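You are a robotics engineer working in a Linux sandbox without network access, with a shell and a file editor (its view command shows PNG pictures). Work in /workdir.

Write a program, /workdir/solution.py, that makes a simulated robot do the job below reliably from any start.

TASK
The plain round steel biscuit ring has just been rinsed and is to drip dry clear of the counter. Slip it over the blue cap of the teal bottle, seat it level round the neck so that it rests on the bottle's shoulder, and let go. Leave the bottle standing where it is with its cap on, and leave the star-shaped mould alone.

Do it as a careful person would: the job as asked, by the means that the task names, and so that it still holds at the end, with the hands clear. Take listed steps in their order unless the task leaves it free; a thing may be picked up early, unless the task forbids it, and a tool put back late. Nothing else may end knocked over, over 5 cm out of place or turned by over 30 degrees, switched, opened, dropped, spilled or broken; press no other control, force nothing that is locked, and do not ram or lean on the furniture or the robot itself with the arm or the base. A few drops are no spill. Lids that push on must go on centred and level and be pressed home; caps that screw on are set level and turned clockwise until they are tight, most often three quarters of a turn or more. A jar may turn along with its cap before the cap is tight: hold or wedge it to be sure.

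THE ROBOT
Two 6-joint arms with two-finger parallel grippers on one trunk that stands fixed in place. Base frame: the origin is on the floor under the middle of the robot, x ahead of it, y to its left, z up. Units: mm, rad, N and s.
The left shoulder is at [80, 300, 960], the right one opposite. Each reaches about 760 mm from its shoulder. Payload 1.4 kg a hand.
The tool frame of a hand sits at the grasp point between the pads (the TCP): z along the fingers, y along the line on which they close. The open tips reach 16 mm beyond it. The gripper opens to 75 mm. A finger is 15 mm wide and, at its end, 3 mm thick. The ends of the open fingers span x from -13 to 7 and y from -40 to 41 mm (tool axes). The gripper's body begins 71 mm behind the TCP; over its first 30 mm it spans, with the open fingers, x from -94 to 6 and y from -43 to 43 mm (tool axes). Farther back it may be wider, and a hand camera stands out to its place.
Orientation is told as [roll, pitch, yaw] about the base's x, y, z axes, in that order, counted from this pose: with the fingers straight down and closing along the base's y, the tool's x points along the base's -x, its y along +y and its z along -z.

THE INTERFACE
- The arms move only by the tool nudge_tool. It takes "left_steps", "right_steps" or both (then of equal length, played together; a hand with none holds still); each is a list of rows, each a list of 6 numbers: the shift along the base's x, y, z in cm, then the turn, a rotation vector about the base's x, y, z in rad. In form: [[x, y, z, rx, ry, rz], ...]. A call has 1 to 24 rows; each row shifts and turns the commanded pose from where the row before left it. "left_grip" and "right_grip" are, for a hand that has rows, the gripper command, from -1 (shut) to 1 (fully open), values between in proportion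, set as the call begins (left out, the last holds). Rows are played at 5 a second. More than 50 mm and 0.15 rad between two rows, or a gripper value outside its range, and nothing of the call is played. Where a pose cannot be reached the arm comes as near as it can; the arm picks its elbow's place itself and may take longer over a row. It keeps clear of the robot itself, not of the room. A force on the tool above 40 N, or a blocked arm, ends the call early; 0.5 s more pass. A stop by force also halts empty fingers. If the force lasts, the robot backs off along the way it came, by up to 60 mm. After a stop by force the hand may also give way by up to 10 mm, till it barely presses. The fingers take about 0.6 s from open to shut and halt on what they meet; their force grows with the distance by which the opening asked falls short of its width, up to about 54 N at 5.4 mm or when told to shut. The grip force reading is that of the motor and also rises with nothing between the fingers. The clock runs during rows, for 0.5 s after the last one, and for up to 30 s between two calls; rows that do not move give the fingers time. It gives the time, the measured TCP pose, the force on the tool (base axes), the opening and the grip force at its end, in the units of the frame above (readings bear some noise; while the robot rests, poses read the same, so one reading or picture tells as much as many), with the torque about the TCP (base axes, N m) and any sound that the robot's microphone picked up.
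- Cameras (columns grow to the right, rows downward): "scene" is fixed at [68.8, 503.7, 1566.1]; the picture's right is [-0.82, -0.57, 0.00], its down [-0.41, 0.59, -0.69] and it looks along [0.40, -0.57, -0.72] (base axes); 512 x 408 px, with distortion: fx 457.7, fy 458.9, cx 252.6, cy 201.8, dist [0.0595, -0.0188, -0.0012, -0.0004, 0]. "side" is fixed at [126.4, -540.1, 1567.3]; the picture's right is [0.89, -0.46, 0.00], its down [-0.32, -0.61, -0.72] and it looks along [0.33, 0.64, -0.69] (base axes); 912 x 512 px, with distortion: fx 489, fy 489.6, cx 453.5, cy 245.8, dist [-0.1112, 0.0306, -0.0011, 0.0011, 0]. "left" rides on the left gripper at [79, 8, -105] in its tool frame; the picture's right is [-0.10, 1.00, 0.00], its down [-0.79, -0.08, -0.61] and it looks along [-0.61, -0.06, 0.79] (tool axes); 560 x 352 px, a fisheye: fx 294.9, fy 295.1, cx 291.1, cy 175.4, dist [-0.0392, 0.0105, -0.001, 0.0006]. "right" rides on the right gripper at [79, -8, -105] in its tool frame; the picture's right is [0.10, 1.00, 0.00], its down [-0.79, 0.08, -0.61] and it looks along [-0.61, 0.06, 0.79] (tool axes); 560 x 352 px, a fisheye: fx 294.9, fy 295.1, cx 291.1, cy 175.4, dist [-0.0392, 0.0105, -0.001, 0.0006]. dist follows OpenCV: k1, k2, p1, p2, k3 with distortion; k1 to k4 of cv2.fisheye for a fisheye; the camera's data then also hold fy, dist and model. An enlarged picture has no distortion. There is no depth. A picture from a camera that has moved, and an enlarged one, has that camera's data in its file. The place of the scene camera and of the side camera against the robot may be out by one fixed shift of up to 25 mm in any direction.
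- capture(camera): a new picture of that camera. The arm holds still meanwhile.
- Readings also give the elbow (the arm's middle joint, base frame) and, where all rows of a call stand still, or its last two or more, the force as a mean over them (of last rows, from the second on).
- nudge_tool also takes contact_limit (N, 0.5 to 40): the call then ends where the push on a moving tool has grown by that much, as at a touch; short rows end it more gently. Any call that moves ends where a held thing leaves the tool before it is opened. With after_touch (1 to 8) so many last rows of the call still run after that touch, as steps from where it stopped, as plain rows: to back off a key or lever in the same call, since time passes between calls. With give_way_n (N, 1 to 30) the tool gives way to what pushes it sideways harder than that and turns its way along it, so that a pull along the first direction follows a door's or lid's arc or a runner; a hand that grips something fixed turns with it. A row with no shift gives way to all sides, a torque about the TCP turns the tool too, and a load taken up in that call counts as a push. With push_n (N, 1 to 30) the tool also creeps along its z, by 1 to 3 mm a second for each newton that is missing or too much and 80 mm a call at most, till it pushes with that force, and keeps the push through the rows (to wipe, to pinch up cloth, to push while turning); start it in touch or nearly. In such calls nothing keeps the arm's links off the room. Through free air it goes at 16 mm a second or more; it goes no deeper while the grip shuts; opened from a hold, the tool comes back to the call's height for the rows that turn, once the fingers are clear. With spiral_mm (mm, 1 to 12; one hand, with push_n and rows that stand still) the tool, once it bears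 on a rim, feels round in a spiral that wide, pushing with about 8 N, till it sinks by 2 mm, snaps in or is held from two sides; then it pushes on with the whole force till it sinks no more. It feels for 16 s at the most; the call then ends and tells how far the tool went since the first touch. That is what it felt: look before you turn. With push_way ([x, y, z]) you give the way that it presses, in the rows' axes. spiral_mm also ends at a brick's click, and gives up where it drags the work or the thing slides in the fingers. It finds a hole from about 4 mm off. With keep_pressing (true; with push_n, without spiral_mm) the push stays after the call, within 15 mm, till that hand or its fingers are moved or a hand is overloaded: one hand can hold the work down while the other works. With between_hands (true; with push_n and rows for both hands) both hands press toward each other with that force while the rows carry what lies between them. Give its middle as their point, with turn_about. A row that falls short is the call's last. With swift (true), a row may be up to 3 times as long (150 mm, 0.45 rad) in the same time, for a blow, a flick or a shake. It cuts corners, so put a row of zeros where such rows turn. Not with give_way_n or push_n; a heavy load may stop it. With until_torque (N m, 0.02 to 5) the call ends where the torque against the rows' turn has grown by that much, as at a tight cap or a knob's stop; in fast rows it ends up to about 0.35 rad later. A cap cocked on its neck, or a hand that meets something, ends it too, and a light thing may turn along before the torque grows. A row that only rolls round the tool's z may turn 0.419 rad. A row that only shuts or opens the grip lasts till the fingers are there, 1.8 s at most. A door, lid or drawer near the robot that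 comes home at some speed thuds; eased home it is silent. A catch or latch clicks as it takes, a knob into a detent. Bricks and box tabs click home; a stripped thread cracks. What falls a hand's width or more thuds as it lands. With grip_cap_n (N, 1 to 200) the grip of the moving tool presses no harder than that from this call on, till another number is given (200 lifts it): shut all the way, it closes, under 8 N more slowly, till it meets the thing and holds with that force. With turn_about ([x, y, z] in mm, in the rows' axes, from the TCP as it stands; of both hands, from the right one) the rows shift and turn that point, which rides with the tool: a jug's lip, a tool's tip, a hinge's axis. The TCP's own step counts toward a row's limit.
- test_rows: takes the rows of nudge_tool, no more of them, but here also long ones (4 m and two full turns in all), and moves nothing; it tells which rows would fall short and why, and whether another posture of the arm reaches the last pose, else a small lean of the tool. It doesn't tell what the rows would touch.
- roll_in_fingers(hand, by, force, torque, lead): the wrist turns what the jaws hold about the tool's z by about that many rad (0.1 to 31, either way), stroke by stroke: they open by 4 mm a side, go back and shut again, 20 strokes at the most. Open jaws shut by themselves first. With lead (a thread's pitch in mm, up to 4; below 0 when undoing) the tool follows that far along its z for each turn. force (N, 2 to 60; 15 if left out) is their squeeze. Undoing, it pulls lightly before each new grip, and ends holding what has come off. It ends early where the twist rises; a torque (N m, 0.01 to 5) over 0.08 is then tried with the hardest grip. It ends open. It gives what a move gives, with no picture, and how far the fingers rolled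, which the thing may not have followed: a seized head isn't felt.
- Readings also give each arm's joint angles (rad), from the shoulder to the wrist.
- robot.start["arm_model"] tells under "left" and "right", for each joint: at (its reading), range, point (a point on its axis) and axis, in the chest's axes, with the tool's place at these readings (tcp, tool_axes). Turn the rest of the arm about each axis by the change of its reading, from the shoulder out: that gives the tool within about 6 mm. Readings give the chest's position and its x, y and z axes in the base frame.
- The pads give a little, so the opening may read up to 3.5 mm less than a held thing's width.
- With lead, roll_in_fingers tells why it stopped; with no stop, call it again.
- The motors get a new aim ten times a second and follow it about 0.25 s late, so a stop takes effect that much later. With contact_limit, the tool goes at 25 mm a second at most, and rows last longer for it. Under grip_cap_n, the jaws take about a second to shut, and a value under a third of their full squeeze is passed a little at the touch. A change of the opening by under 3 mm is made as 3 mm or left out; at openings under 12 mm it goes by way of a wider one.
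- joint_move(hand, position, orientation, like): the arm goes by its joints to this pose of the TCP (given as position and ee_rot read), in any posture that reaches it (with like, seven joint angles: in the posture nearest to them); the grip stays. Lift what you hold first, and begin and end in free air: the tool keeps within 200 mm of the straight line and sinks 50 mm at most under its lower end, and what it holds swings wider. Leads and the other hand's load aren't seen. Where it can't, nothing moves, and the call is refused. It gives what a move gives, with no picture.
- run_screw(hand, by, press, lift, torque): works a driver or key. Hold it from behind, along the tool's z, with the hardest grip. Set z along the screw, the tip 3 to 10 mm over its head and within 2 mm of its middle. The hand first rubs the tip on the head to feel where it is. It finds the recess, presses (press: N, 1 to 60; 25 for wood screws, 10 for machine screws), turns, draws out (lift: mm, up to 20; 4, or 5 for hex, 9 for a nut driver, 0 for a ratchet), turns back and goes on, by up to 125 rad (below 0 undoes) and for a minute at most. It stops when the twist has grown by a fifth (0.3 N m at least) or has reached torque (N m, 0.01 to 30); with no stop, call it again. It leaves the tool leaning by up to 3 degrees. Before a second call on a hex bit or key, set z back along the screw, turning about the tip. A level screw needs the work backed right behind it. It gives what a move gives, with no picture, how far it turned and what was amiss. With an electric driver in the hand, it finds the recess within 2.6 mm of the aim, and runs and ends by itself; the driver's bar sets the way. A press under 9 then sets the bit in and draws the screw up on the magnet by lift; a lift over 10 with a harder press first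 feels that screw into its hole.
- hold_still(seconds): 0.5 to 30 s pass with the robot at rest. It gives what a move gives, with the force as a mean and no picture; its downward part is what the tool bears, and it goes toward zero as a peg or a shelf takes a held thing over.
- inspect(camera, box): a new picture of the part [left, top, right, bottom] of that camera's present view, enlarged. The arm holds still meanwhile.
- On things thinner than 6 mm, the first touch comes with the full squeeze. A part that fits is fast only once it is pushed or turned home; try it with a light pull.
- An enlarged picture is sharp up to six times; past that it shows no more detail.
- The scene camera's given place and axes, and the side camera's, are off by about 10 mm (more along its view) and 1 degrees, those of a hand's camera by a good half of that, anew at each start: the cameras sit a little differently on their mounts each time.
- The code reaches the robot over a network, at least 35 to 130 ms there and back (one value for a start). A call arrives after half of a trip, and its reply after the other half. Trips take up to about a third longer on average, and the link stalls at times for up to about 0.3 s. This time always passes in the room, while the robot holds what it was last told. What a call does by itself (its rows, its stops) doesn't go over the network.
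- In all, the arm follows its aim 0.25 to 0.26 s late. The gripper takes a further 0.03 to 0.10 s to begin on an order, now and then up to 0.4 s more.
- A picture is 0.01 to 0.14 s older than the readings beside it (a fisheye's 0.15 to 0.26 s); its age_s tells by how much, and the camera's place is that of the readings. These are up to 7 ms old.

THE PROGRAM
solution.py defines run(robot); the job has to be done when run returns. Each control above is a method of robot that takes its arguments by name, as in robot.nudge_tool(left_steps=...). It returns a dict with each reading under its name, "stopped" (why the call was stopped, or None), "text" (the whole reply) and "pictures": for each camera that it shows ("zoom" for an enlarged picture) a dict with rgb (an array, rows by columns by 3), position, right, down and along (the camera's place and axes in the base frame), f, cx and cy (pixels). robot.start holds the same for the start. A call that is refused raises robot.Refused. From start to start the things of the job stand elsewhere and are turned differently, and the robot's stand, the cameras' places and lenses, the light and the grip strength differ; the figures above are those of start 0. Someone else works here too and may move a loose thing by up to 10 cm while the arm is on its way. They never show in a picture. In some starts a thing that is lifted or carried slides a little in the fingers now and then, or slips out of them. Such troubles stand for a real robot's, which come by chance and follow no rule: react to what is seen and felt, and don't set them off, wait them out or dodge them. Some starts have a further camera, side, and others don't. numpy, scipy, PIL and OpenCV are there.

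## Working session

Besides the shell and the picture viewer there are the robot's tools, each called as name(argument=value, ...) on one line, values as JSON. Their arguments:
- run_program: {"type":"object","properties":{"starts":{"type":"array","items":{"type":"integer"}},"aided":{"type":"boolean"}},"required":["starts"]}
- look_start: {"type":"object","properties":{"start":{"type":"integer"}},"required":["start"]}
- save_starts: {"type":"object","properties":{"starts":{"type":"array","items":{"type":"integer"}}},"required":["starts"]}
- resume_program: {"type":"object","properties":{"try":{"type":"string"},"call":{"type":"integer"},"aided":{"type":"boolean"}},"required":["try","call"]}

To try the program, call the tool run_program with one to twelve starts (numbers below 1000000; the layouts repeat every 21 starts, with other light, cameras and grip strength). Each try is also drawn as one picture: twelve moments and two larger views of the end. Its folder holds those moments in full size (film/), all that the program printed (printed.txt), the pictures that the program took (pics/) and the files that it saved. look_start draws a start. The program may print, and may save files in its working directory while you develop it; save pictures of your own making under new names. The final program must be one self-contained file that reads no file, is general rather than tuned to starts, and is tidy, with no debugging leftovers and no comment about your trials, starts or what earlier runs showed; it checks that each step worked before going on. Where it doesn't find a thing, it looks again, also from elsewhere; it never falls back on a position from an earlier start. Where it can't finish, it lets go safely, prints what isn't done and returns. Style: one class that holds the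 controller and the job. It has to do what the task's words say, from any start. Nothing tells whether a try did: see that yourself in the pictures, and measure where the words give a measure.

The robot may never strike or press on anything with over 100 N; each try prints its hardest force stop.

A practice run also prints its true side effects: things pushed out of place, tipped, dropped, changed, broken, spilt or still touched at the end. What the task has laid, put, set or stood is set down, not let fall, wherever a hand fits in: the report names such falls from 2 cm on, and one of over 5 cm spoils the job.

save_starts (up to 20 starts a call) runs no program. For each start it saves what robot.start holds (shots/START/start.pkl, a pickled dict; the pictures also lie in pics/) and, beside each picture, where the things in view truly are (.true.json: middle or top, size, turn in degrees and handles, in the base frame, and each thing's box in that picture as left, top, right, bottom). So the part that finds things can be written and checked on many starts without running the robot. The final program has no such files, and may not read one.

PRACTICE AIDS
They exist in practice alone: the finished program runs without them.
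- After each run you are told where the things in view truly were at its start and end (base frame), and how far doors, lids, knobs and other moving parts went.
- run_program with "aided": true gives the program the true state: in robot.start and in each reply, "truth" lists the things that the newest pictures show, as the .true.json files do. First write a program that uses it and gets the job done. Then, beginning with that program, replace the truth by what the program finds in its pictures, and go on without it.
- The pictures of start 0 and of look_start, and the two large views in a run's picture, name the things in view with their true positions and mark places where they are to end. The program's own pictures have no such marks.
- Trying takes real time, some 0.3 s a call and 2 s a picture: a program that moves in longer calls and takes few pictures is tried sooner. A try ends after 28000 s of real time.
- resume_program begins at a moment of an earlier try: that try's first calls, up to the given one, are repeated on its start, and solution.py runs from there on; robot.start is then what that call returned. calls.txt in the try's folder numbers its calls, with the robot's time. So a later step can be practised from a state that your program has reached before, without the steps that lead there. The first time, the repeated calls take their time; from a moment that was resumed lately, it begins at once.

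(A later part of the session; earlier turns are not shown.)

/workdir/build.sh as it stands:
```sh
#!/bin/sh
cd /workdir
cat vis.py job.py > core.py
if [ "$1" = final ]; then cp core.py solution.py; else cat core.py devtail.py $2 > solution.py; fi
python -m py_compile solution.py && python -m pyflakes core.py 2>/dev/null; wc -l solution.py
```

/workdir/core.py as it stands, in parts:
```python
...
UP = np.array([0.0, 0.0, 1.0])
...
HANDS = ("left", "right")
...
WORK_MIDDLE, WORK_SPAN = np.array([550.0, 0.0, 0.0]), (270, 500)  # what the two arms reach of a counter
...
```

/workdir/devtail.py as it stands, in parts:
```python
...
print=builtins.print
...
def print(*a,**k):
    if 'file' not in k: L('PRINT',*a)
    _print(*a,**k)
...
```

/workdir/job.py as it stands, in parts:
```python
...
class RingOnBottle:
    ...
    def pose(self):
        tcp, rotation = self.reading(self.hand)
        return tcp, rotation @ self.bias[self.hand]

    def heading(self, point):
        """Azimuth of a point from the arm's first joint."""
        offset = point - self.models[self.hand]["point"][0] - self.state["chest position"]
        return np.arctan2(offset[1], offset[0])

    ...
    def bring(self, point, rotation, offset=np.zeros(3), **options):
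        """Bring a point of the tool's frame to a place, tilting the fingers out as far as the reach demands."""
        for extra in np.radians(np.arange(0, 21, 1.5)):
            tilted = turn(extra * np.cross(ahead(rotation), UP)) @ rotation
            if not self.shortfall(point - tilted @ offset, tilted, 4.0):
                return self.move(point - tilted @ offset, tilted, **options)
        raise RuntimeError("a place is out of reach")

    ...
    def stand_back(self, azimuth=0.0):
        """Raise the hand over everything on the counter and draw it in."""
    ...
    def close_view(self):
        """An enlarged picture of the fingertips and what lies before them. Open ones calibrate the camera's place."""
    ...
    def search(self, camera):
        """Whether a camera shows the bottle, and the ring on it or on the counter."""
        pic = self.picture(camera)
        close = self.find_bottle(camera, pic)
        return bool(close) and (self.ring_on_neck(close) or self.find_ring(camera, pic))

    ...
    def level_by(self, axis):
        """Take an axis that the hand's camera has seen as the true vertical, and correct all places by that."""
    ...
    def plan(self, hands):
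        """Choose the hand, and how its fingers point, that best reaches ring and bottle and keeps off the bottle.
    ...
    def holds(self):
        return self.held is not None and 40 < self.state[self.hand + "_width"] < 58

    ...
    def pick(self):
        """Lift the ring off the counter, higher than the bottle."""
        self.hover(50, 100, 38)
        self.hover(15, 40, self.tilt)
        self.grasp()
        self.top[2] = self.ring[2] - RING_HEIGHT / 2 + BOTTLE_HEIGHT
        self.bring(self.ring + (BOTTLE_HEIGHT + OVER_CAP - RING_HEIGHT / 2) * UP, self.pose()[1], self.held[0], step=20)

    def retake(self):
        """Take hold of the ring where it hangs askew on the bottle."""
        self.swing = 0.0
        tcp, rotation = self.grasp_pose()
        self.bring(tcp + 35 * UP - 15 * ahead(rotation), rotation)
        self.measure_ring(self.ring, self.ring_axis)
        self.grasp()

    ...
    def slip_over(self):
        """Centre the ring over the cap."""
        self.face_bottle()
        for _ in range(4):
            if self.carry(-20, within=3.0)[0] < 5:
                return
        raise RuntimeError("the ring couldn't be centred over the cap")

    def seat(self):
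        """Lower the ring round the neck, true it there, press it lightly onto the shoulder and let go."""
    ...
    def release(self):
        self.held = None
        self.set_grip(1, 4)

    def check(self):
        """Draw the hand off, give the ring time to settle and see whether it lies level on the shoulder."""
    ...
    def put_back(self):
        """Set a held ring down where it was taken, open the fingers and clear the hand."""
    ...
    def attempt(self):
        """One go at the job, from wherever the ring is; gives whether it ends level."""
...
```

```bash
cd /workdir && cat job.py && cat devtail.py
```

```text
def attitude(azimuth, tilt):
    """Tool axes with the fingers tilted from straight down toward an azimuth, closing level."""
    return turn(azimuth * UP) @ turn([0, -np.radians(tilt), 0]) @ DOWN


def ahead(rotation):
    """The level direction in which the fingers point."""
    return unit(rotation[:, 2] * [1, 1, 0])


def degrees_off(axis, other=UP):
    return np.degrees(np.arccos(np.clip(axis @ other, -1, 1)))


class RingOnBottle:
    """Hangs the biscuit ring on the bottle's shoulder, steering by the hand's own camera."""

    def __init__(self, robot):
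        self.robot = robot
        self.state = robot.start
        self.fixed_cameras = [name for name in ("scene", "side") if name in robot.start["pictures"]]
        self.models = {hand: {key: np.array(value, float) for key, value in robot.start["arm_model"][hand].items()}
                       for hand in HANDS}
        self.bias = {hand: np.eye(3) for hand in HANDS}  # from the tool's axes as read to the true ones
        self.mount = {hand: (np.zeros(3), 0.0) for hand in HANDS}  # the camera's shift, and how sure it is
        self.aim = {hand: self.reading(hand) for hand in HANDS}
        self.hand, self.tilt, self.swing = HANDS[0], TILTS[0], 0.0
        self.top, self.bottle_axis = None, UP  # top: the middle of the cap's top
        self.ring, self.ring_axis = None, UP
        self.on_neck = False
        self.held = None  # the ring's middle and axis in the tool's frame
        self.taken_at = None

    # ----- the arm

    def reading(self, hand):
        rotation = Rotation.from_euler("xyz", self.state[hand + "_ee_rot"]).as_matrix() @ DOWN
        return np.array(self.state[hand + "_position"]), rotation

    def pose(self):
        tcp, rotation = self.reading(self.hand)
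        return tcp, rotation @ self.bias[self.hand]

    def heading(self, point):
        """Azimuth of a point from the arm's first joint."""
        offset = point - self.models[self.hand]["point"][0] - self.state["chest position"]
        return np.arctan2(offset[1], offset[0])

    def forward(self, angles):
        """TCP, tool axes and Jacobian at these joint angles."""
        model, rotation, shift, axes, points = self.models[self.hand], np.eye(3), np.zeros(3), [], []
        for axis, point, angle in zip(model["axis"], model["point"], angles - model["at"]):
            axes.append(rotation @ axis)
            points.append(rotation @ point + shift)
            rotation = rotation @ turn(axis * angle)
            shift = points[-1] - rotation @ point
        tcp = rotation @ model["tcp"] + shift
        jacobian = np.hstack([np.cross(axes, tcp - np.array(points)), LEVER * np.array(axes)]).T
        return tcp + self.state["chest position"], rotation @ model["tool_axes"].T, jacobian

    def inverse(self, tcp, rotation, angles=None):
        """Joint angles for a pose, and by how many mm they miss it."""
        if angles is None:
            angles = np.array(self.state[self.hand + "_joint angles"])
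        for _ in range(40):
            at, axes, jacobian = self.forward(angles)
            miss = np.r_[tcp - at, LEVER * turn_of(rotation @ axes.T)]
            if np.linalg.norm(miss) < 0.02:
                break
            step = np.linalg.solve(jacobian.T @ jacobian + 25 * np.eye(7), jacobian.T @ miss)
            angles = np.clip(angles + step / max(1, np.abs(step).max() / 0.3), *self.models[self.hand]["range"].T)
        return angles, np.linalg.norm(miss)

    def shortfall(self, tcp, rotation, spare):
        """By how many mm the arm misses a pose that is moved outward by a spare distance."""
        outward = turn(self.heading(tcp) * UP)[:, 0]
        return max(0.0, self.inverse(tcp + spare * outward, rotation @ self.bias[self.hand].T)[1] - 0.5)

    def play(self, poses, **options):
        rows = []
        for tcp, rotation in poses:
            last_tcp, last_rotation = self.aim[self.hand]
            rows.append([*map(float, (tcp - last_tcp) / 10), *map(float, turn_of(rotation @ last_rotation.T))])
            self.aim[self.hand] = tcp, rotation
        self.state = {**self.state, **self.robot.nudge_tool(**{self.hand + "_steps": rows}, **options)}
        if self.state["stopped"]:
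            self.aim[self.hand] = self.reading(self.hand)

    def glide(self, tcp, rotation, step):
        """One straight move, with each joint's command leading by what its friction holds back."""
        start, start_rotation = self.reading(self.hand)
        swing = turn_of(rotation @ self.bias[self.hand].T @ start_rotation.T)
        angles = self.inverse(start, start_rotation)[0]
        lead = np.clip(self.inverse(*self.aim[self.hand], angles)[0] - angles, -LEAD_DOWN, LEAD_UP)
        count = int(np.ceil(max(0.1, np.linalg.norm(tcp - start) / step, np.linalg.norm(swing) / 0.09)))
        poses = []
        for share in np.arange(1, count + 1) / count:
            before = angles
            angles = self.inverse(start + share * (tcp - start), turn(share * swing) @ start_rotation, angles)[0]
            lead = np.select([angles - before > 1e-3, angles - before < -1e-3], [LEAD_UP, -LEAD_DOWN], lead)
            poses.append(self.forward(angles + lead)[:2])
        poses += poses[-1:] * 3
        for first in range(0, len(poses), 24):
            self.play(poses[first:first + 24])
            if self.state["stopped"]:
                raise RuntimeError("a move was stopped: " + self.state["stopped"])

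    def move(self, tcp, rotation, within=None, step=30.0):
        for _ in range(4 if within else 1):
            self.glide(tcp, rotation, step)
            if within and np.linalg.norm(self.pose()[0] - tcp) < within:
                break

    def bring(self, point, rotation, offset=np.zeros(3), **options):
        """Bring a point of the tool's frame to a place, tilting the fingers out as far as the reach demands."""
        for extra in np.radians(np.arange(0, 21, 1.5)):
            tilted = turn(extra * np.cross(ahead(rotation), UP)) @ rotation
            if not self.shortfall(point - tilted @ offset, tilted, 4.0):
                return self.move(point - tilted @ offset, tilted, **options)
        raise RuntimeError("a place is out of reach")

    def set_grip(self, value, rows):
        self.play([self.aim[self.hand]] * rows, grip_cap_n=GRIP_FORCE, **{self.hand + "_grip": value})

    def stand_back(self, azimuth=0.0):
        """Raise the hand over everything on the counter and draw it in."""
        tcp, rotation = self.pose()
        height = self.state["chest position"][2] + 160
        if self.top is not None:
            height = max(height, self.top[2] + 80)
        if degrees_off(-rotation[:, 2]) < 10:
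            self.move(tcp + 100 * UP, attitude(self.heading(tcp), 15))
        elif tcp[2] < height - 60:
            rise = height - 40 - tcp[2]
            self.bring(tcp + rise * (UP - 0.3 * ahead(rotation)), rotation)
        rotation = attitude(azimuth, 35)
        base = self.models[self.hand]["point"][0] + self.state["chest position"]
        self.move(base * [1, 1, 0] + height * UP + 380 * ahead(rotation), rotation)

    # ----- the cameras

    def picture(self, camera, box=None):
        """A new picture; one from a hand has the camera's place corrected by what is known of its errors."""
        if box is None:
            pic = self.robot.capture(camera=camera)["pictures"][camera]
        else:
            pic = self.robot.inspect(camera=camera, box=box)["pictures"]["zoom"]
        pic = {**pic, **{key: np.array(pic[key], float) for key in ("position", "right", "down", "along")}}
        if camera in HANDS:
            tcp, rotation = self.reading(camera)
            mend = rotation @ self.bias[camera] @ rotation.T
            pic["position"] = tcp + mend @ (pic["position"] - tcp - rotation @ self.mount[camera][0])
            pic.update({key: mend @ pic[key] for key in ("right", "down", "along")})
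        return pic

    def enlarge(self, camera, pic, point, size):
        """An enlarged picture of size mm to each side of a point."""
        middle = project(pic, point)
        half = max(20.0, size * pic["f"] / np.linalg.norm(point - pic["position"]))
        box = np.clip([middle - half, middle + half], 0, pic["rgb"].shape[1::-1])
        return self.picture(camera, [int(edge) for edge in box.ravel()])

    def close_view(self):
        """An enlarged picture of the fingertips and what lies before them. Open ones calibrate the camera's place."""
        pic = self.picture(self.hand, CLOSE_BOX)
        shift, sure = self.mount[self.hand]
        width = self.state[self.hand + "_width"]
        if sure < 0.9 and width > 70:
            tcp, rotation = self.pose()
            seen, _, quality = fit(pic, edge_image(pic), finger_outline(rotation, width), tcp, rotation[:, 0], 4, 0.015, 2.5)
            if quality > max(sure, 0.62):
                self.mount[self.hand] = shift + (seen - tcp) @ rotation, quality
                pic["position"] = pic["position"] - (seen - tcp)
        return pic

    @staticmethod
    def bottle_in(pic):
        """Top of the bottle's cap and its axis in an enlarged picture, or None."""
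        for _, guess in bottle_guesses(pic)[:2]:
            rough = fit(pic, colour_image(pic), bottle_outline, guess, UP, 3, 0.03, 4)
            fine = fit(pic, edge_image(pic), bottle_outline, *rough[:2], 2, 0.01, 3)
            for top, axis, quality in (fine, rough):
                if quality > 0.5:
                    return top, axis
        return None

    @staticmethod
    def ring_in(pic, middle, span):
        """Middle and axis of the ring within span mm of a place in an enlarged picture, or None."""
        guesses = [middle] + [guess for likeness, guess in ring_guesses(pic, middle, (span, span), 3) if likeness > 0.2]
        for lean in (0.04, 0.25):
            centre, axis, quality = max((fit_ring(pic, guess, UP, 3, lean, 4) for guess in guesses), key=lambda one: one[2])
            if quality > 0.5:
                return centre, axis
        return None

    def ring_on_neck(self, pic):
        """Whether an enlarged picture shows the ring round the bottle's neck; notes its place if so."""
        fits = [fit_ring(pic, self.top - depth * UP, UP, 3, lean) for depth, lean in ((SEAT_DEPTH, 0.05), (SEAT_DEPTH - 5, 0.25))]
        centre, axis, quality = max(fits, key=lambda one: one[2])
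        self.on_neck = quality > 0.5 and np.linalg.norm((centre - self.top)[:2]) < 15
        if self.on_neck:
            self.ring, self.ring_axis = centre, axis
        return self.on_neck

    def find_bottle(self, camera, pic):
        """Search a picture for the bottle; gives an enlarged picture of it, or None."""
        for _, guess in bottle_guesses(pic)[:2]:
            close = self.enlarge(camera, pic, guess - UP * BOTTLE_HEIGHT / 2, 100)
            found = self.bottle_in(close)
            if found:
                self.top, self.bottle_axis = found
                return close
        return None

    def find_ring(self, camera, pic):
        """Search the counter, as far as the arms reach, for the ring."""
        level = self.top - (BOTTLE_HEIGHT - RING_HEIGHT / 2) * UP
        for _, guess in ring_guesses(pic, level * UP + WORK_MIDDLE, WORK_SPAN):
            found = self.ring_in(self.enlarge(camera, pic, guess, 70), guess, 25)
            if found:
                (self.ring, self.ring_axis), self.on_neck = found, False
                return True
        return False

    def search(self, camera):
        """Whether a camera shows the bottle, and the ring on it or on the counter."""
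        pic = self.picture(camera)
        close = self.find_bottle(camera, pic)
        return bool(close) and (self.ring_on_neck(close) or self.find_ring(camera, pic))

    def survey(self):
        """Find bottle and ring, roughly with a fixed camera and then with the hand that can best do the job."""
        if any(self.search(camera) for camera in self.fixed_cameras):
            self.plan(HANDS)
        trouble = "the ring and the bottle were not both found"
        for self.hand in sorted(HANDS, key=lambda hand: hand != self.hand):
            toward = self.heading(WORK_MIDDLE if self.ring is None else (self.ring + self.top) / 2)
            for azimuth in (toward, toward + 0.3, toward - 0.3):
                self.stand_back(azimuth)
                self.close_view()
                if self.search(self.hand):
                    self.level_by(self.bottle_axis)
                    if self.plan([self.hand]):
                        return
                    trouble = "no hand can bring the ring to the bottle"
                    break
            self.stand_back()
        raise RuntimeError(trouble)

    def level_by(self, axis):
        """Take an axis that the hand's camera has seen as the true vertical, and correct all places by that."""
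        if degrees_off(axis) > 12:
            raise RuntimeError("the bottle isn't upright")
        tcp, rotation = self.reading(self.hand)
        mend = turn(np.cross(axis, UP))
        self.bias[self.hand] = rotation.T @ mend @ rotation @ self.bias[self.hand]
        self.top, self.ring = tcp + mend @ (self.top - tcp), tcp + mend @ (self.ring - tcp)
        self.bottle_axis, self.ring_axis = mend @ self.bottle_axis, mend @ self.ring_axis

    # ----- planning

    def grasp_pose(self):
        """The pose in which the pads lie against the ring's wall, on either side of it."""
        rotation = attitude(self.heading(self.ring) + self.swing, self.tilt)
        lean = turn(np.cross(UP, self.ring_axis))
        return self.ring + lean @ (GRASP_OVER * UP - GRASP_BEHIND * ahead(rotation)), lean @ rotation

    def clearance(self, tcp, rotation):
        """Least gap between the hand and the bottle."""
        offsets = tcp + HAND_SHAPE[:, :3] @ rotation.T - self.top
        wall = np.linalg.norm(offsets[:, :2], axis=1) - np.interp(-offsets[:, 2], *BODY.T)
        return np.min(np.hypot(np.maximum(wall, 0), np.maximum(offsets[:, 2], 0)) - HAND_SHAPE[:, 3])

    def plan(self, hands):
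        """Choose the hand, and how its fingers point, that best reaches ring and bottle and keeps off the bottle.
        Gives whether that will do."""
        options = []
        for self.hand in hands:
            for self.tilt in TILTS:
                rotation = attitude(self.heading(self.top), self.tilt)
                to_seat = self.shortfall(self.top + (GRASP_OVER - SEAT_DEPTH) * UP - GRASP_BEHIND * ahead(rotation), rotation, 15)
                for self.swing in SWINGS:
                    tcp, rotation = self.grasp_pose()
                    to_ring = self.shortfall(tcp, rotation, 10)
                    gap = min(self.clearance(tcp + rise * (UP - 0.4 * ahead(rotation)), rotation) for rise in (0, 40, 80))
                    cost = (10 * to_ring + 5 * to_seat + 2 * max(0, 30 - gap) + 20 * max(0, 8 - gap)
                            + 20 * abs(self.swing) + (self.tilt - TILTS[0]) ** 2 / 10)
                    options.append((cost, self.hand, self.tilt, self.swing, to_ring < 8 and to_seat < 25 and gap > 0))
        _, self.hand, self.tilt, self.swing, will_do = min(options)
        return will_do

    # ----- taking the ring

    def hover(self, back, rise, tilt):
        """Measure the ring anew from a place behind and over it."""
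        tcp, rotation = self.grasp_pose()
        self.bring(tcp + rise * UP - back * ahead(rotation), attitude(self.heading(self.ring) + self.swing, tilt))
        found = self.ring_in(self.close_view(), self.ring, 45)
        if not found or np.linalg.norm(found[0] - self.ring) > 35:
            raise RuntimeError("the ring isn't where it was")
        self.ring, self.ring_axis = found
        if degrees_off(self.ring_axis) < 5:
            self.level_by(self.ring_axis)

    def measure_ring(self, centre, axis):
        """Measure the ring where it is expected, close before the camera. Gives the picture, with the ring marked
        as hiding what is behind it."""
        pic = self.close_view()
        fits = [fit_ring(pic, centre, axis, 3, 0.05)]
        if fits[0][2] < 0.7:
            fits += [fit_ring(pic, centre, axis, spread, lean) for spread, lean in ((6, 0.1), (5, 0.3))]
        centre, axis, quality = max(fits, key=lambda one: one[2])
        if quality < 0.4:
            raise RuntimeError("the ring isn't seen at the fingers")
        self.ring, self.ring_axis = centre, axis
        hidden = np.zeros(pic["rgb"].shape[:2], np.uint8)
        cv2.fillConvexPoly(hidden, cv2.convexHull(project(pic, ring_outline(pic, centre, axis)[0]).astype(np.int32)), 255)
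        return {**pic, "hidden": cv2.dilate(hidden, np.ones((13, 13), np.uint8))}

    def holds(self):
        return self.held is not None and 40 < self.state[self.hand + "_width"] < 58

    def sight_held(self):
        """Measure how the ring sits in the fingers; gives the picture."""
        if not self.holds():
            raise RuntimeError("the ring isn't in the fingers")
        tcp, rotation = self.pose()
        pic = self.measure_ring(tcp + rotation @ self.held[0], rotation @ self.held[1])
        self.held = (self.ring - tcp) @ rotation, self.ring_axis @ rotation
        return pic

    def grasp(self):
        """Bring the pads to either side of the ring and shut them."""
        for _ in range(4):
            self.bring(*self.grasp_pose(), within=2.0, step=10)
            self.measure_ring(self.ring, self.ring_axis)
            miss = np.linalg.norm(self.grasp_pose()[0] - self.pose()[0])
            if miss < 3.0:
                break
        if miss > 7:
            raise RuntimeError("the fingers didn't get round the ring")
        self.set_grip(-1, 6)
        tcp, rotation = self.taken_at = self.pose()
        self.held = (self.ring - tcp) @ rotation, self.ring_axis @ rotation
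        self.sight_held()

    def pick(self):
        """Lift the ring off the counter, higher than the bottle."""
        self.hover(50, 100, 38)
        self.hover(15, 40, self.tilt)
        self.grasp()
        self.top[2] = self.ring[2] - RING_HEIGHT / 2 + BOTTLE_HEIGHT
        self.bring(self.ring + (BOTTLE_HEIGHT + OVER_CAP - RING_HEIGHT / 2) * UP, self.pose()[1], self.held[0], step=20)

    def retake(self):
        """Take hold of the ring where it hangs askew on the bottle."""
        self.swing = 0.0
        tcp, rotation = self.grasp_pose()
        self.bring(tcp + 35 * UP - 15 * ahead(rotation), rotation)
        self.measure_ring(self.ring, self.ring_axis)
        self.grasp()

    # ----- at the bottle

    def stand_off(self):
        self.bring(self.top, attitude(self.heading(self.top), self.tilt), STAND_OFF)

    def bring_ring(self, point, **options):
        """Bring the held ring's middle to a place on the bottle's axis, with the ring level."""
        rotation = attitude(self.heading(self.top), self.tilt)
        self.bring(point, turn(np.cross(rotation @ self.held[1], UP)) @ rotation, self.held[0], **options)

    def face_bottle(self):
        """Come over the bottle and measure it, following it if it has been moved; gives the picture."""
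        for camera in (self.hand, self.hand, *self.fixed_cameras, self.hand):
            if self.held:
                self.bring_ring(self.top + OVER_CAP * UP)
                pic = self.sight_held()
            else:
                self.stand_off()
                pic = self.close_view()
            found = self.bottle_in(pic)
            if found and np.linalg.norm(found[0] - self.top) < 30:
                self.top, self.bottle_axis = found
                return pic
            height = self.top[2]
            self.find_bottle(camera, self.picture(camera))
            self.top[2] = max(height, self.top[2])
        raise RuntimeError("the bottle isn't where it was")

    def lie(self):
        """How far the ring is off the bottle's axis, its depth under the cap's top and its tilt."""
        offset, axis = self.top - self.ring, self.bottle_axis
        return np.linalg.norm(np.cross(offset, axis)), offset @ axis, degrees_off(self.ring_axis, axis)

    def carry(self, depth, **options):
        """Bring the ring, level, onto the bottle's axis at a depth under the cap's top; gives how it then lies."""
        self.level_by(self.bottle_axis)
        self.bring_ring(self.top - depth * UP, **options)
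        pic = self.sight_held()
        *found, quality = fit(pic, edge_image(pic), bottle_outline, self.top, UP, 3, 0.01)
        if quality < 0.5:
            found = self.bottle_in(pic)
            if not found:
                raise RuntimeError("the bottle isn't seen behind the ring")
        self.top, self.bottle_axis = found
        return self.lie()

    def slip_over(self):
        """Centre the ring over the cap."""
        self.face_bottle()
        for _ in range(4):
            if self.carry(-20, within=3.0)[0] < 5:
                return
        raise RuntimeError("the ring couldn't be centred over the cap")

    def seat(self):
        """Lower the ring round the neck, true it there, press it lightly onto the shoulder and let go."""
        for _ in range(4):
            off, _, tilt = self.carry(SEAT_DEPTH - 8, within=2.0, step=10)
            if off < 2.5 and tilt < 2:
                break
        for press in (4, 7, 10, 13):
            off, depth, tilt = self.carry(SEAT_DEPTH + press, step=4)
            if depth > SEAT_DEPTH - 0.8:
                break
        if depth < SEAT_DEPTH - 8 or off > 10:
            raise RuntimeError("the ring didn't go down onto the shoulder")
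        self.release()

    def release(self):
        self.held = None
        self.set_grip(1, 4)

    def check(self):
        """Draw the hand off, give the ring time to settle and see whether it lies level on the shoulder."""
        self.stand_off()
        self.state = {**self.state, **self.robot.hold_still(seconds=5)}
        if not self.ring_on_neck(self.face_bottle()):
            raise RuntimeError("the ring isn't on the bottle")
        _, depth, tilt = self.lie()
        return depth > SEAT_DEPTH - 4 and tilt < 4

    # ----- the job

    def put_back(self):
        """Set a held ring down where it was taken, open the fingers and clear the hand."""
        if self.holds():
            tcp, rotation = self.taken_at
            self.bring(self.pose()[0] + 45 * UP, self.pose()[1], step=10)
            self.stand_back(self.heading(tcp))
            self.bring(tcp + 60 * UP, rotation)
            self.bring(tcp, rotation, step=8)
        self.release()
        self.stand_back()

    def attempt(self):
        """One go at the job, from wherever the ring is; gives whether it ends level."""
        self.survey()
        if self.on_neck:
            self.check()
        else:
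            self.pick()
            self.slip_over()
        for _ in range(4):
            if not self.held:
                self.retake()
            self.seat()
            if self.check():
                return True
        return False

    def run(self):
        for _ in range(6):
            try:
                level = self.attempt()
                self.stand_back()
                print("The ring rests level on the bottle's shoulder." if level else "Not done: the ring hangs askew on the bottle.")
                return
            except (RuntimeError, self.robot.Refused) as setback:
                print("Setback:", setback)
                self.put_back()
        print("Not done: the ring isn't seated on the bottle.")


def run(robot):
    RingOnBottle(robot).run()


import pickle, traceback, time, sys
np.set_printoptions(suppress=True,precision=1,linewidth=200)
import builtins
print=builtins.print
LOG=open('log.txt','w'); PICS=[]; TR={}; NC=[0]
def L(*a): print(*a,file=LOG); LOG.flush()
class Proxy:
    Refused=Exception
    def __init__(s,r): s.r=r; s.start=r.start; s.Refused=r.Refused; s.note(r.start)
    def note(s,r):
        for t in r.get('truth',[]) or []: TR[t['name']]=t
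    def __getattr__(s,n):
        def f(**k):
            r=getattr(s.r,n)(**k); s.note(r); NC[0]+=1
            if r.get('stopped'): L('  STOP',r['stopped'])
            for l in r.get('text','').split('\n'):
                if n=='nudge_tool' and not l.startswith(('left','right','clock','chest')): L('  TEXT',l[:300])
            return r
        return f
def T(n):
    t=TR.get({'ring':'round biscuit mould','cap':'lid'}[n]); 
    return (np.array(t['centre'])+(8*UP if n=='cap' else 0),t['tilt']) if t else (np.zeros(3),-1)
_fit=fit
def fit(pic,image,outline,*a,**k):
    c,ax,q=_fit(pic,image,outline,*a,**k)
    n={ring_outline:'ring',bottle_outline:'cap'}.get(outline)
    if n and TR: L(f'    fit {n} {c} err {c-T(n)[0]} ax {np.degrees(ax[:2])} true {T(n)[1]} q {q:.2f}')
    else: L(f'    fit {n} {c} ax {np.degrees(ax[:2])} q {q:.2f}')
    return c,ax,q
def wrap(name,after):
    f=getattr(RingOnBottle,name)
    def g(s,*a,**k):
        if after is None: L(f'[{NC[0]}] {name} t={s.state["clock"]}')
        r=f(s,*a,**k)
        if after: after(s,r,*a,**k)
        return r
    setattr(RingOnBottle,name,g)
for n in ('survey','pick','slip_over','seat','stand_back','put_back','retake','check','face_bottle','grasp','release','drag'):
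    if hasattr(RingOnBottle,n): wrap(n,None)
def a_glide(s,r,p,R,*a,**k):
    q,B=s.pose(); L(f'[{NC[0]}]  to {p} tilt {degrees_off(-R[:,2]):.1f} err {q-p} {np.degrees(turn_of(B@R.T))} F {s.state[s.hand+"_contact_force"]} w {s.state[s.hand+"_width"]}')
wrap('glide',a_glide)
def a_pic(s,r,cam,box=None):
    PICS.append(dict(n=NC[0],pic=r,pose=s.pose(),ring=T('ring'),cap=T('cap'),width=s.state[s.hand+'_width'])); L(f'[{NC[0]}]  pic#{len(PICS)-1} {cam} {"zoom" if box else ""}'+(f' camoff {(r["position"]-s.pose()[0])@s.pose()[1]+s.mount[s.hand][0]}' if cam in HANDS else '')+(f' true ring {T("ring")[0]} cap {T("cap")[0]}' if TR else ''))
wrap('picture',a_pic)
wrap('plan',lambda s,r,*a:L('plan',s.hand,s.tilt,round(np.degrees(s.swing)),r))
wrap('level_by',lambda s,r,*a:L('    bias',np.degrees(turn_of(s.bias[s.hand])),'mount',s.mount[s.hand][0]))
def a_held(s,r,*a,**k):
    R=attitude(0,s.tilt); L('    held',R@s.held[0],np.degrees((R@s.held[1])[:2]))
wrap('sight_held',a_held)
def a_lie(s,r):
    top,axis=s.top,s.bottle_axis
    Z=turn(s.heading(s.top)*UP); L('    LIE',np.array(r),'rel',(s.ring-top)@Z,'ax',np.degrees(((s.ring_axis-axis)@Z)[:2]),*(('true',(T('ring')[0]-T('cap')[0])@Z,T('ring')[1]) if TR else ()))
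wrap('lie',a_lie)
_fr=fit_ring
def fit_ring(*a,**k):
    r=_fr(*a,**k); L(f'      -> q {r[2]:.2f}'); return r
_print=print
def print(*a,**k):
    if 'file' not in k: L('PRINT',*a)
    _print(*a,**k)
def run(robot):
    j=RingOnBottle(Proxy(robot))
    try: j.run()
    except Exception: L(traceback.format_exc()); print(traceback.format_exc()[-300:])
    finally: pickle.dump(PICS,open('pics.pkl','wb')); L('end',j.state['clock'],NC[0]); LOG.close()
```

```bash
cd /workdir && cp job.py job_b.py && python - <<'EOF'
s=open('job.py').read()
old=s[s.index("    def survey(self):"):s.index("    def level_by(self, axis):")]
new='''    def search_from_hand(self):
        """Whether the hand's camera, high before the counter and turned this way and that, shows both things."""
        toward = self.heading(WORK_MIDDLE if self.ring is None else (self.ring + self.top) / 2)
        for azimuth in (toward, toward + 0.3, toward - 0.3):
            self.stand_back(azimuth)
            self.close_view()
            if self.search(self.hand):
                self.level_by(self.bottle_axis)
                return True
        return False

    def survey(self):
        """Find bottle and ring, roughly with a fixed camera and then with the hand that can best do the job."""
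        if any(self.search(camera) for camera in self.fixed_cameras):
            self.plan(HANDS)
        first, second = sorted(HANDS, key=lambda hand: hand != self.hand)
        for hand, choice in ((first, HANDS), (second, [second]), (first, [first])):
            self.hand = hand
            if self.search_from_hand() and self.plan(choice) and self.hand == hand:
                return
            self.hand = hand
            self.stand_back()
        raise RuntimeError("the ring and the bottle were not both found within one hand's reach")

'''
s=s.replace(old,new)
old=s[s.index("    def put_back(self):"):s.index("def run(robot):")]
new='''    def attempt(self):
        """One go at the job, from wherever the ring is."""
        self.survey()
        if self.on_neck:
            self.check()
        else:
            self.pick()
            self.slip_over()
        for _ in range(4):
            if not self.held:
                self.retake()
            self.seat()
            if self.check():
                return
        raise RuntimeError("the ring hangs askew on the bottle")

    def withdraw(self):
        """Set the ring down where it was taken if it is still held, open the fingers and clear the hand."""
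        if self.holds():
            tcp, rotation = self.taken_at
            if np.linalg.norm(self.pose()[0] - tcp) > 8:
                self.bring(self.pose()[0] + 45 * UP, self.pose()[1], step=10)
                self.stand_back(self.heading(tcp))
                self.bring(tcp + 60 * UP, rotation)
                self.bring(tcp, rotation, step=8)
        self.release()
        self.stand_back()

    def succeeds(self, step):
        try:
            step()
        except (RuntimeError, self.robot.Refused) as setback:
            print("Setback:", setback)
            return False
        return True

    def run(self):
        for _ in range(6):
            seated = self.succeeds(self.attempt)
            if not any(self.succeeds(self.withdraw) for _ in range(3)):
                print("Not done: the hand isn't clear.")
                break
            if seated:
                break
        print("The ring rests level on the bottle's shoulder." if seated else "Not done: the ring isn't seated level.")


'''
s=s.replace(old,new)
open('job.py','w').write(s)
d=open('devtail.py').read()
d=d.replace("'put_back',","'withdraw','search_from_hand',")
open('devtail.py','w').write(d)
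EOF
./build.sh; cat brief.py; awk 'length>120' core.py | wc -l
```

```text
883 solution.py
import sys,glob,re,numpy as np
for d in sorted(sum((glob.glob(f'runs/{a}*') for a in sys.argv[1:]),[])):
    L=open(d+'/log.txt').read().split('\n')
    lies=[l for l in L if 'LIE' in l]
    f=lambda l:re.search(r'LIE (\[.*?\])',l).group(1)+(' T'+l.split()[-1] if 'true' in l else '')
    held=[np.array(re.search(r'held \[(.*?)\]',l).group(1).split(),float) for l in L if '  held' in l]
    qs=[]; 
    for i,l in enumerate(L):
        if '  held' in l:
            j=i-1; q=[]
            while 'pic#' not in L[j]:
                if '-> q' in L[j]: q.append(float(L[j].split()[-1]))
                j-=1
            qs.append(max(q))
    fq=[float(l.split()[-1]) for l in L if 'fit None' in l]
    print(d[5:],[l for l in L if l.startswith('plan')][-1][5:],'| n',len(lies),*[f(l) for l in lies[-2:]],'| held',held[0] if held else '',held[-1] if held else '','minq',min(qs,default=0),'finger',max(fq,default=0),len(fq),'retakes',sum('retake' in l for l in L))
    for l in L:
        if 'STOP' in l or 'TEXT' in l or ('PRINT' in l and 'rests level' not in l) or 'Error' in l: print('      ',l[:170])
8
```

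run_program(starts=[100,101,102,103,104,105,106,107,108,109,110,111])

```text
start 100: the program ran to its end; ended at 61 s after 39 calls; force stops 0; side effects: none; picture: runs/017_start100/film.png
truly, at the start (base frame, mm): round biscuit mould middle [640.0, -110.0, 909.0], turned -90.0 degrees; hand gel bottle middle [580.0, 20.0, 958.0], turned -90.0 degrees; debit card middle [570.0, -200.0, 900.0], turned -78.0 degrees; coin middle [600.0, -350.0, 901.0], turned -90.0 degrees; pastel tray middle [630.0, 300.0, 907.0], turned -90.0 degrees; fried pastel middle [629.0, 300.0, 916.0], turned -87.0 degrees; fried pastel middle [632.0, 192.0, 916.0], turned -85.0 degrees; fried pastel middle [630.0, 409.0, 916.0], turned -88.0 degrees; star biscuit mould middle [680.0, -243.0, 909.0], turned -90.0 degrees; lid middle [580.0, 20.0, 1011.0], turned -90.0 degrees; terminal clear key middle [757.0, -292.0, 931.0], slid to -0.0 (shut 0.0, open 4.0); terminal zero key middle [757.0, -320.0, 931.0], slid to -0.0 (shut 0.0, open 4.0); terminal confirm key middle [757.0, -348.0, 931.0], slid to -0.0 (shut 0.0, open 4.0); warm display switch middle [579.0, 630.0, 945.0], turned to 0.0 degrees (shut 0.0, open 60.0); terminal seven key middle [782.0, -292.0, 931.0], slid to -0.0 (shut 0.0, open 4.0); terminal eight key middle [782.0, -320.0, 931.0], slid to -0.0 (shut 0.0, open 4.0)
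truly, at the end (base frame, mm): round biscuit mould middle [580.0, 20.0, 992.0], turned -77.0 degrees; hand gel bottle middle [580.0, 20.0, 958.0], turned -90.0 degrees; pastel tray middle [630.0, 300.0, 907.0], turned -90.0 degrees; fried pastel middle [629.0, 300.0, 916.0], turned -87.0 degrees; fried pastel middle [632.0, 192.0, 916.0], turned -85.0 degrees; fried pastel middle [630.0, 409.0, 916.0], turned -88.0 degrees; debit card middle [570.0, -200.0, 900.0], turned -78.0 degrees; coin middle [600.0, -350.0, 901.0], turned -90.0 degrees; star biscuit mould middle [680.0, -243.0, 909.0], turned -90.0 degrees; lid middle [580.0, 20.0, 1011.0], turned -90.0 degrees; terminal clear key middle [757.0, -292.0, 931.0], slid to -0.0 (shut 0.0, open 4.0); terminal zero key middle [757.0, -320.0, 931.0], slid to -0.0 (shut 0.0, open 4.0); terminal confirm key middle [757.0, -348.0, 931.0], slid to -0.0 (shut 0.0, open 4.0); warm display switch middle [579.0, 630.0, 945.0], turned to 0.0 degrees (shut 0.0, open 60.0); terminal seven key middle [782.0, -292.0, 931.0], slid to -0.0 (shut 0.0, open 4.0); terminal eight key middle [782.0, -320.0, 931.0], slid to -0.0 (shut 0.0, open 4.0)
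truly, parts that move: terminal clear key slides from 0 (shut) to 4 (open) mm: -0 at the start, -0 to -0 on the way, -0 at the end; terminal zero key slides from 0 (shut) to 4 (open) mm: -0 at the start, -0 to -0 on the way, -0 at the end; terminal confirm key slides from 0 (shut) to 4 (open) mm: -0 at the start, -0 to -0 on the way, -0 at the end; warm display switch turns from 0 (shut) to 60 (open) degrees: 0 at the start, 0 to 0 on the way, 0 at the end; terminal seven key slides from 0 (shut) to 4 (open) mm: -0 at the start, -0 to -0 on the way, -0 at the end; terminal eight key slides from 0 (shut) to 4 (open) mm: -0 at the start, -0 to -0 on the way, -0 at the end; terminal four key slides from 0 (shut) to 4 (open) mm: -0 at the start, -0 to -0 on the way, -0 at the end
The ring rests level on the bottle's shoulder.

start 101: the program ran to its end; ended at 59 s after 40 calls; force stops 0; side effects: none; picture: runs/017_start101/film.png
truly, at the start (base frame, mm): round biscuit mould middle [590.0, -10.0, 909.0], turned -90.0 degrees; hand gel bottle middle [530.0, 120.0, 958.0], turned -90.0 degrees; coin middle [550.0, -250.0, 901.0], turned -90.0 degrees; fried pastel middle [582.0, 292.0, 916.0], turned -85.0 degrees; pastel tray middle [580.0, 400.0, 907.0], turned -90.0 degrees; fried pastel middle [579.0, 400.0, 916.0], turned -87.0 degrees; debit card middle [520.0, -100.0, 900.0], turned -78.0 degrees; lid middle [530.0, 120.0, 1011.0], turned -90.0 degrees; fried pastel middle [580.0, 509.0, 916.0], turned -88.0 degrees; star biscuit mould middle [630.0, -143.0, 909.0], turned -90.0 degrees; terminal confirm key middle [707.0, -248.0, 931.0], slid to -0.0 (shut 0.0, open 4.0); terminal zero key middle [707.0, -220.0, 931.0], slid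 to -0.0 (shut 0.0, open 4.0); terminal clear key middle [707.0, -192.0, 931.0], slid to -0.0 (shut 0.0, open 4.0); cash drawer middle [646.0, -550.0, 941.0], slid to 0.0 (shut 0.0, open 272.0); terminal nine key middle [732.0, -248.0, 931.0], slid to -0.0 (shut 0.0, open 4.0); terminal eight key middle [732.0, -220.0, 931.0], slid to -0.0 (shut 0.0, open 4.0)
truly, at the end (base frame, mm): round biscuit mould middle [530.0, 120.0, 992.0], turned -93.0 degrees; hand gel bottle middle [530.0, 120.0, 958.0], turned -90.0 degrees; lid middle [530.0, 120.0, 1011.0], turned -90.0 degrees; coin middle [550.0, -250.0, 901.0], turned -90.0 degrees; fried pastel middle [582.0, 292.0, 916.0], turned -85.0 degrees; fried pastel middle [579.0, 400.0, 916.0], turned -87.0 degrees; pastel tray middle [580.0, 400.0, 907.0], turned -90.0 degrees; debit card middle [520.0, -100.0, 900.0], turned -78.0 degrees; fried pastel middle [580.0, 509.0, 916.0], turned -88.0 degrees; star biscuit mould middle [630.0, -143.0, 909.0], turned -90.0 degrees; terminal confirm key middle [707.0, -248.0, 931.0], slid to -0.0 (shut 0.0, open 4.0); terminal zero key middle [707.0, -220.0, 931.0], slid to -0.0 (shut 0.0, open 4.0); terminal clear key middle [707.0, -192.0, 931.0], slid to -0.0 (shut 0.0, open 4.0); cash drawer middle [646.0, -550.0, 941.0], slid to 0.0 (shut 0.0, open 272.0); terminal nine key middle [732.0, -248.0, 931.0], slid to -0.0 (shut 0.0, open 4.0); terminal eight key middle [732.0, -220.0, 931.0], slid to -0.0 (shut 0.0, open 4.0)
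truly, parts that move: terminal confirm key slides from 0 (shut) to 4 (open) mm: -0 at the start, -0 to -0 on the way, -0 at the end; terminal zero key slides from 0 (shut) to 4 (open) mm: -0 at the start, -0 to -0 on the way, -0 at the end; terminal clear key slides from 0 (shut) to 4 (open) mm: -0 at the start, -0 to -0 on the way, -0 at the end; cash drawer slides from 0 (shut) to 272 (open) mm: 0 at the start, 0 to 0 on the way, 0 at the end; terminal nine key slides from 0 (shut) to 4 (open) mm: -0 at the start, -0 to -0 on the way, -0 at the end; terminal eight key slides from 0 (shut) to 4 (open) mm: -0 at the start, -0 to -0 on the way, -0 at the end; terminal seven key slides from 0 (shut) to 4 (open) mm: -0 at the start, -0 to -0 on the way, -0 at the end; terminal four key slides from 0 (shut) to 4 (open) mm: -0 at the start, -0 to -0 on the way, -0 at the end
The ring rests level on the bottle's shoulder.

start 102: the program ran to its end; ended at 62 s after 41 calls; force stops 0; side effects: none; picture: runs/017_start102/film.png
truly, at the start (base frame, mm): round biscuit mould middle [590.0, -10.0, 909.0], turned -90.0 degrees; hand gel bottle middle [530.0, 120.0, 958.0], turned -90.0 degrees; coin middle [550.0, -250.0, 901.0], turned -90.0 degrees; fried pastel middle [582.0, 292.0, 916.0], turned -85.0 degrees; pastel tray middle [580.0, 400.0, 907.0], turned -90.0 degrees; fried pastel middle [579.0, 400.0, 916.0], turned -87.0 degrees; debit card middle [520.0, -100.0, 900.0], turned -78.0 degrees; lid middle [530.0, 120.0, 1011.0], turned -90.0 degrees; fried pastel middle [580.0, 509.0, 916.0], turned -88.0 degrees; star biscuit mould middle [630.0, -143.0, 909.0], turned -90.0 degrees; terminal confirm key middle [707.0, -248.0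, 931.0], slid to -0.0 (shut 0.0, open 4.0); terminal zero key middle [707.0, -220.0, 931.0], slid to -0.0 (shut 0.0, open 4.0); terminal clear key middle [707.0, -192.0, 931.0], slid to -0.0 (shut 0.0, open 4.0); cash drawer middle [646.0, -550.0, 941.0], slid to 0.0 (shut 0.0, open 272.0); terminal nine key middle [732.0, -248.0, 931.0], slid to -0.0 (shut 0.0, open 4.0); terminal eight key middle [732.0, -220.0, 931.0], slid to -0.0 (shut 0.0, open 4.0)
truly, at the end (base frame, mm): round biscuit mould middle [531.0, 119.0, 992.0], turned -96.0 degrees; hand gel bottle middle [531.0, 120.0, 958.0], turned -90.0 degrees; lid middle [531.0, 120.0, 1011.0], turned -90.0 degrees; fried pastel middle [582.0, 292.0, 916.0], turned -85.0 degrees; coin middle [550.0, -250.0, 901.0], turned -90.0 degrees; fried pastel middle [579.0, 400.0, 916.0], turned -87.0 degrees; pastel tray middle [580.0, 400.0, 907.0], turned -90.0 degrees; debit card middle [520.0, -100.0, 900.0], turned -78.0 degrees; fried pastel middle [580.0, 509.0, 916.0], turned -88.0 degrees; star biscuit mould middle [630.0, -143.0, 909.0], turned -90.0 degrees; terminal confirm key middle [707.0, -248.0, 931.0], slid to -0.0 (shut 0.0, open 4.0); terminal zero key middle [707.0, -220.0, 931.0], slid to -0.0 (shut 0.0, open 4.0); terminal clear key middle [707.0, -192.0, 931.0], slid to -0.0 (shut 0.0, open 4.0); cash drawer middle [646.0, -550.0, 941.0], slid to 0.0 (shut 0.0, open 272.0); terminal nine key middle [732.0, -248.0, 931.0], slid to -0.0 (shut 0.0, open 4.0); terminal eight key middle [732.0, -220.0, 931.0], slid to -0.0 (shut 0.0, open 4.0)
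truly, parts that move: terminal confirm key slides from 0 (shut) to 4 (open) mm: -0 at the start, -0 to -0 on the way, -0 at the end; terminal zero key slides from 0 (shut) to 4 (open) mm: -0 at the start, -0 to -0 on the way, -0 at the end; terminal clear key slides from 0 (shut) to 4 (open) mm: -0 at the start, -0 to -0 on the way, -0 at the end; cash drawer slides from 0 (shut) to 272 (open) mm: 0 at the start, 0 to 0 on the way, 0 at the end; terminal nine key slides from 0 (shut) to 4 (open) mm: -0 at the start, -0 to -0 on the way, -0 at the end; terminal eight key slides from 0 (shut) to 4 (open) mm: -0 at the start, -0 to -0 on the way, -0 at the end; terminal seven key slides from 0 (shut) to 4 (open) mm: -0 at the start, -0 to -0 on the way, -0 at the end; terminal four key slides from 0 (shut) to 4 (open) mm: -0 at the start, -0 to -0 on the way, -0 at the end
The ring rests level on the bottle's shoulder.

start 103: the program ran to its end; ended at 84 s after 53 calls; force stops 0; side effects: none; picture: runs/017_start103/film.png
truly, at the start (base frame, mm): round biscuit mould middle [590.0, -10.0, 909.0], turned -90.0 degrees; hand gel bottle middle [530.0, 120.0, 958.0], turned -90.0 degrees; coin middle [550.0, -250.0, 901.0], turned -90.0 degrees; fried pastel middle [582.0, 292.0, 916.0], turned -85.0 degrees; pastel tray middle [580.0, 400.0, 907.0], turned -90.0 degrees; fried pastel middle [579.0, 400.0, 916.0], turned -87.0 degrees; debit card middle [520.0, -100.0, 900.0], turned -78.0 degrees; lid middle [530.0, 120.0, 1011.0], turned -90.0 degrees; fried pastel middle [580.0, 509.0, 916.0], turned -88.0 degrees; star biscuit mould middle [630.0, -143.0, 909.0], turned -90.0 degrees; terminal confirm key middle [707.0, -248.0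, 931.0], slid to -0.0 (shut 0.0, open 4.0); terminal zero key middle [707.0, -220.0, 931.0], slid to -0.0 (shut 0.0, open 4.0); terminal clear key middle [707.0, -192.0, 931.0], slid to -0.0 (shut 0.0, open 4.0); cash drawer middle [646.0, -550.0, 941.0], slid to 0.0 (shut 0.0, open 272.0); terminal nine key middle [732.0, -248.0, 931.0], slid to -0.0 (shut 0.0, open 4.0); terminal eight key middle [732.0, -220.0, 931.0], slid to -0.0 (shut 0.0, open 4.0)
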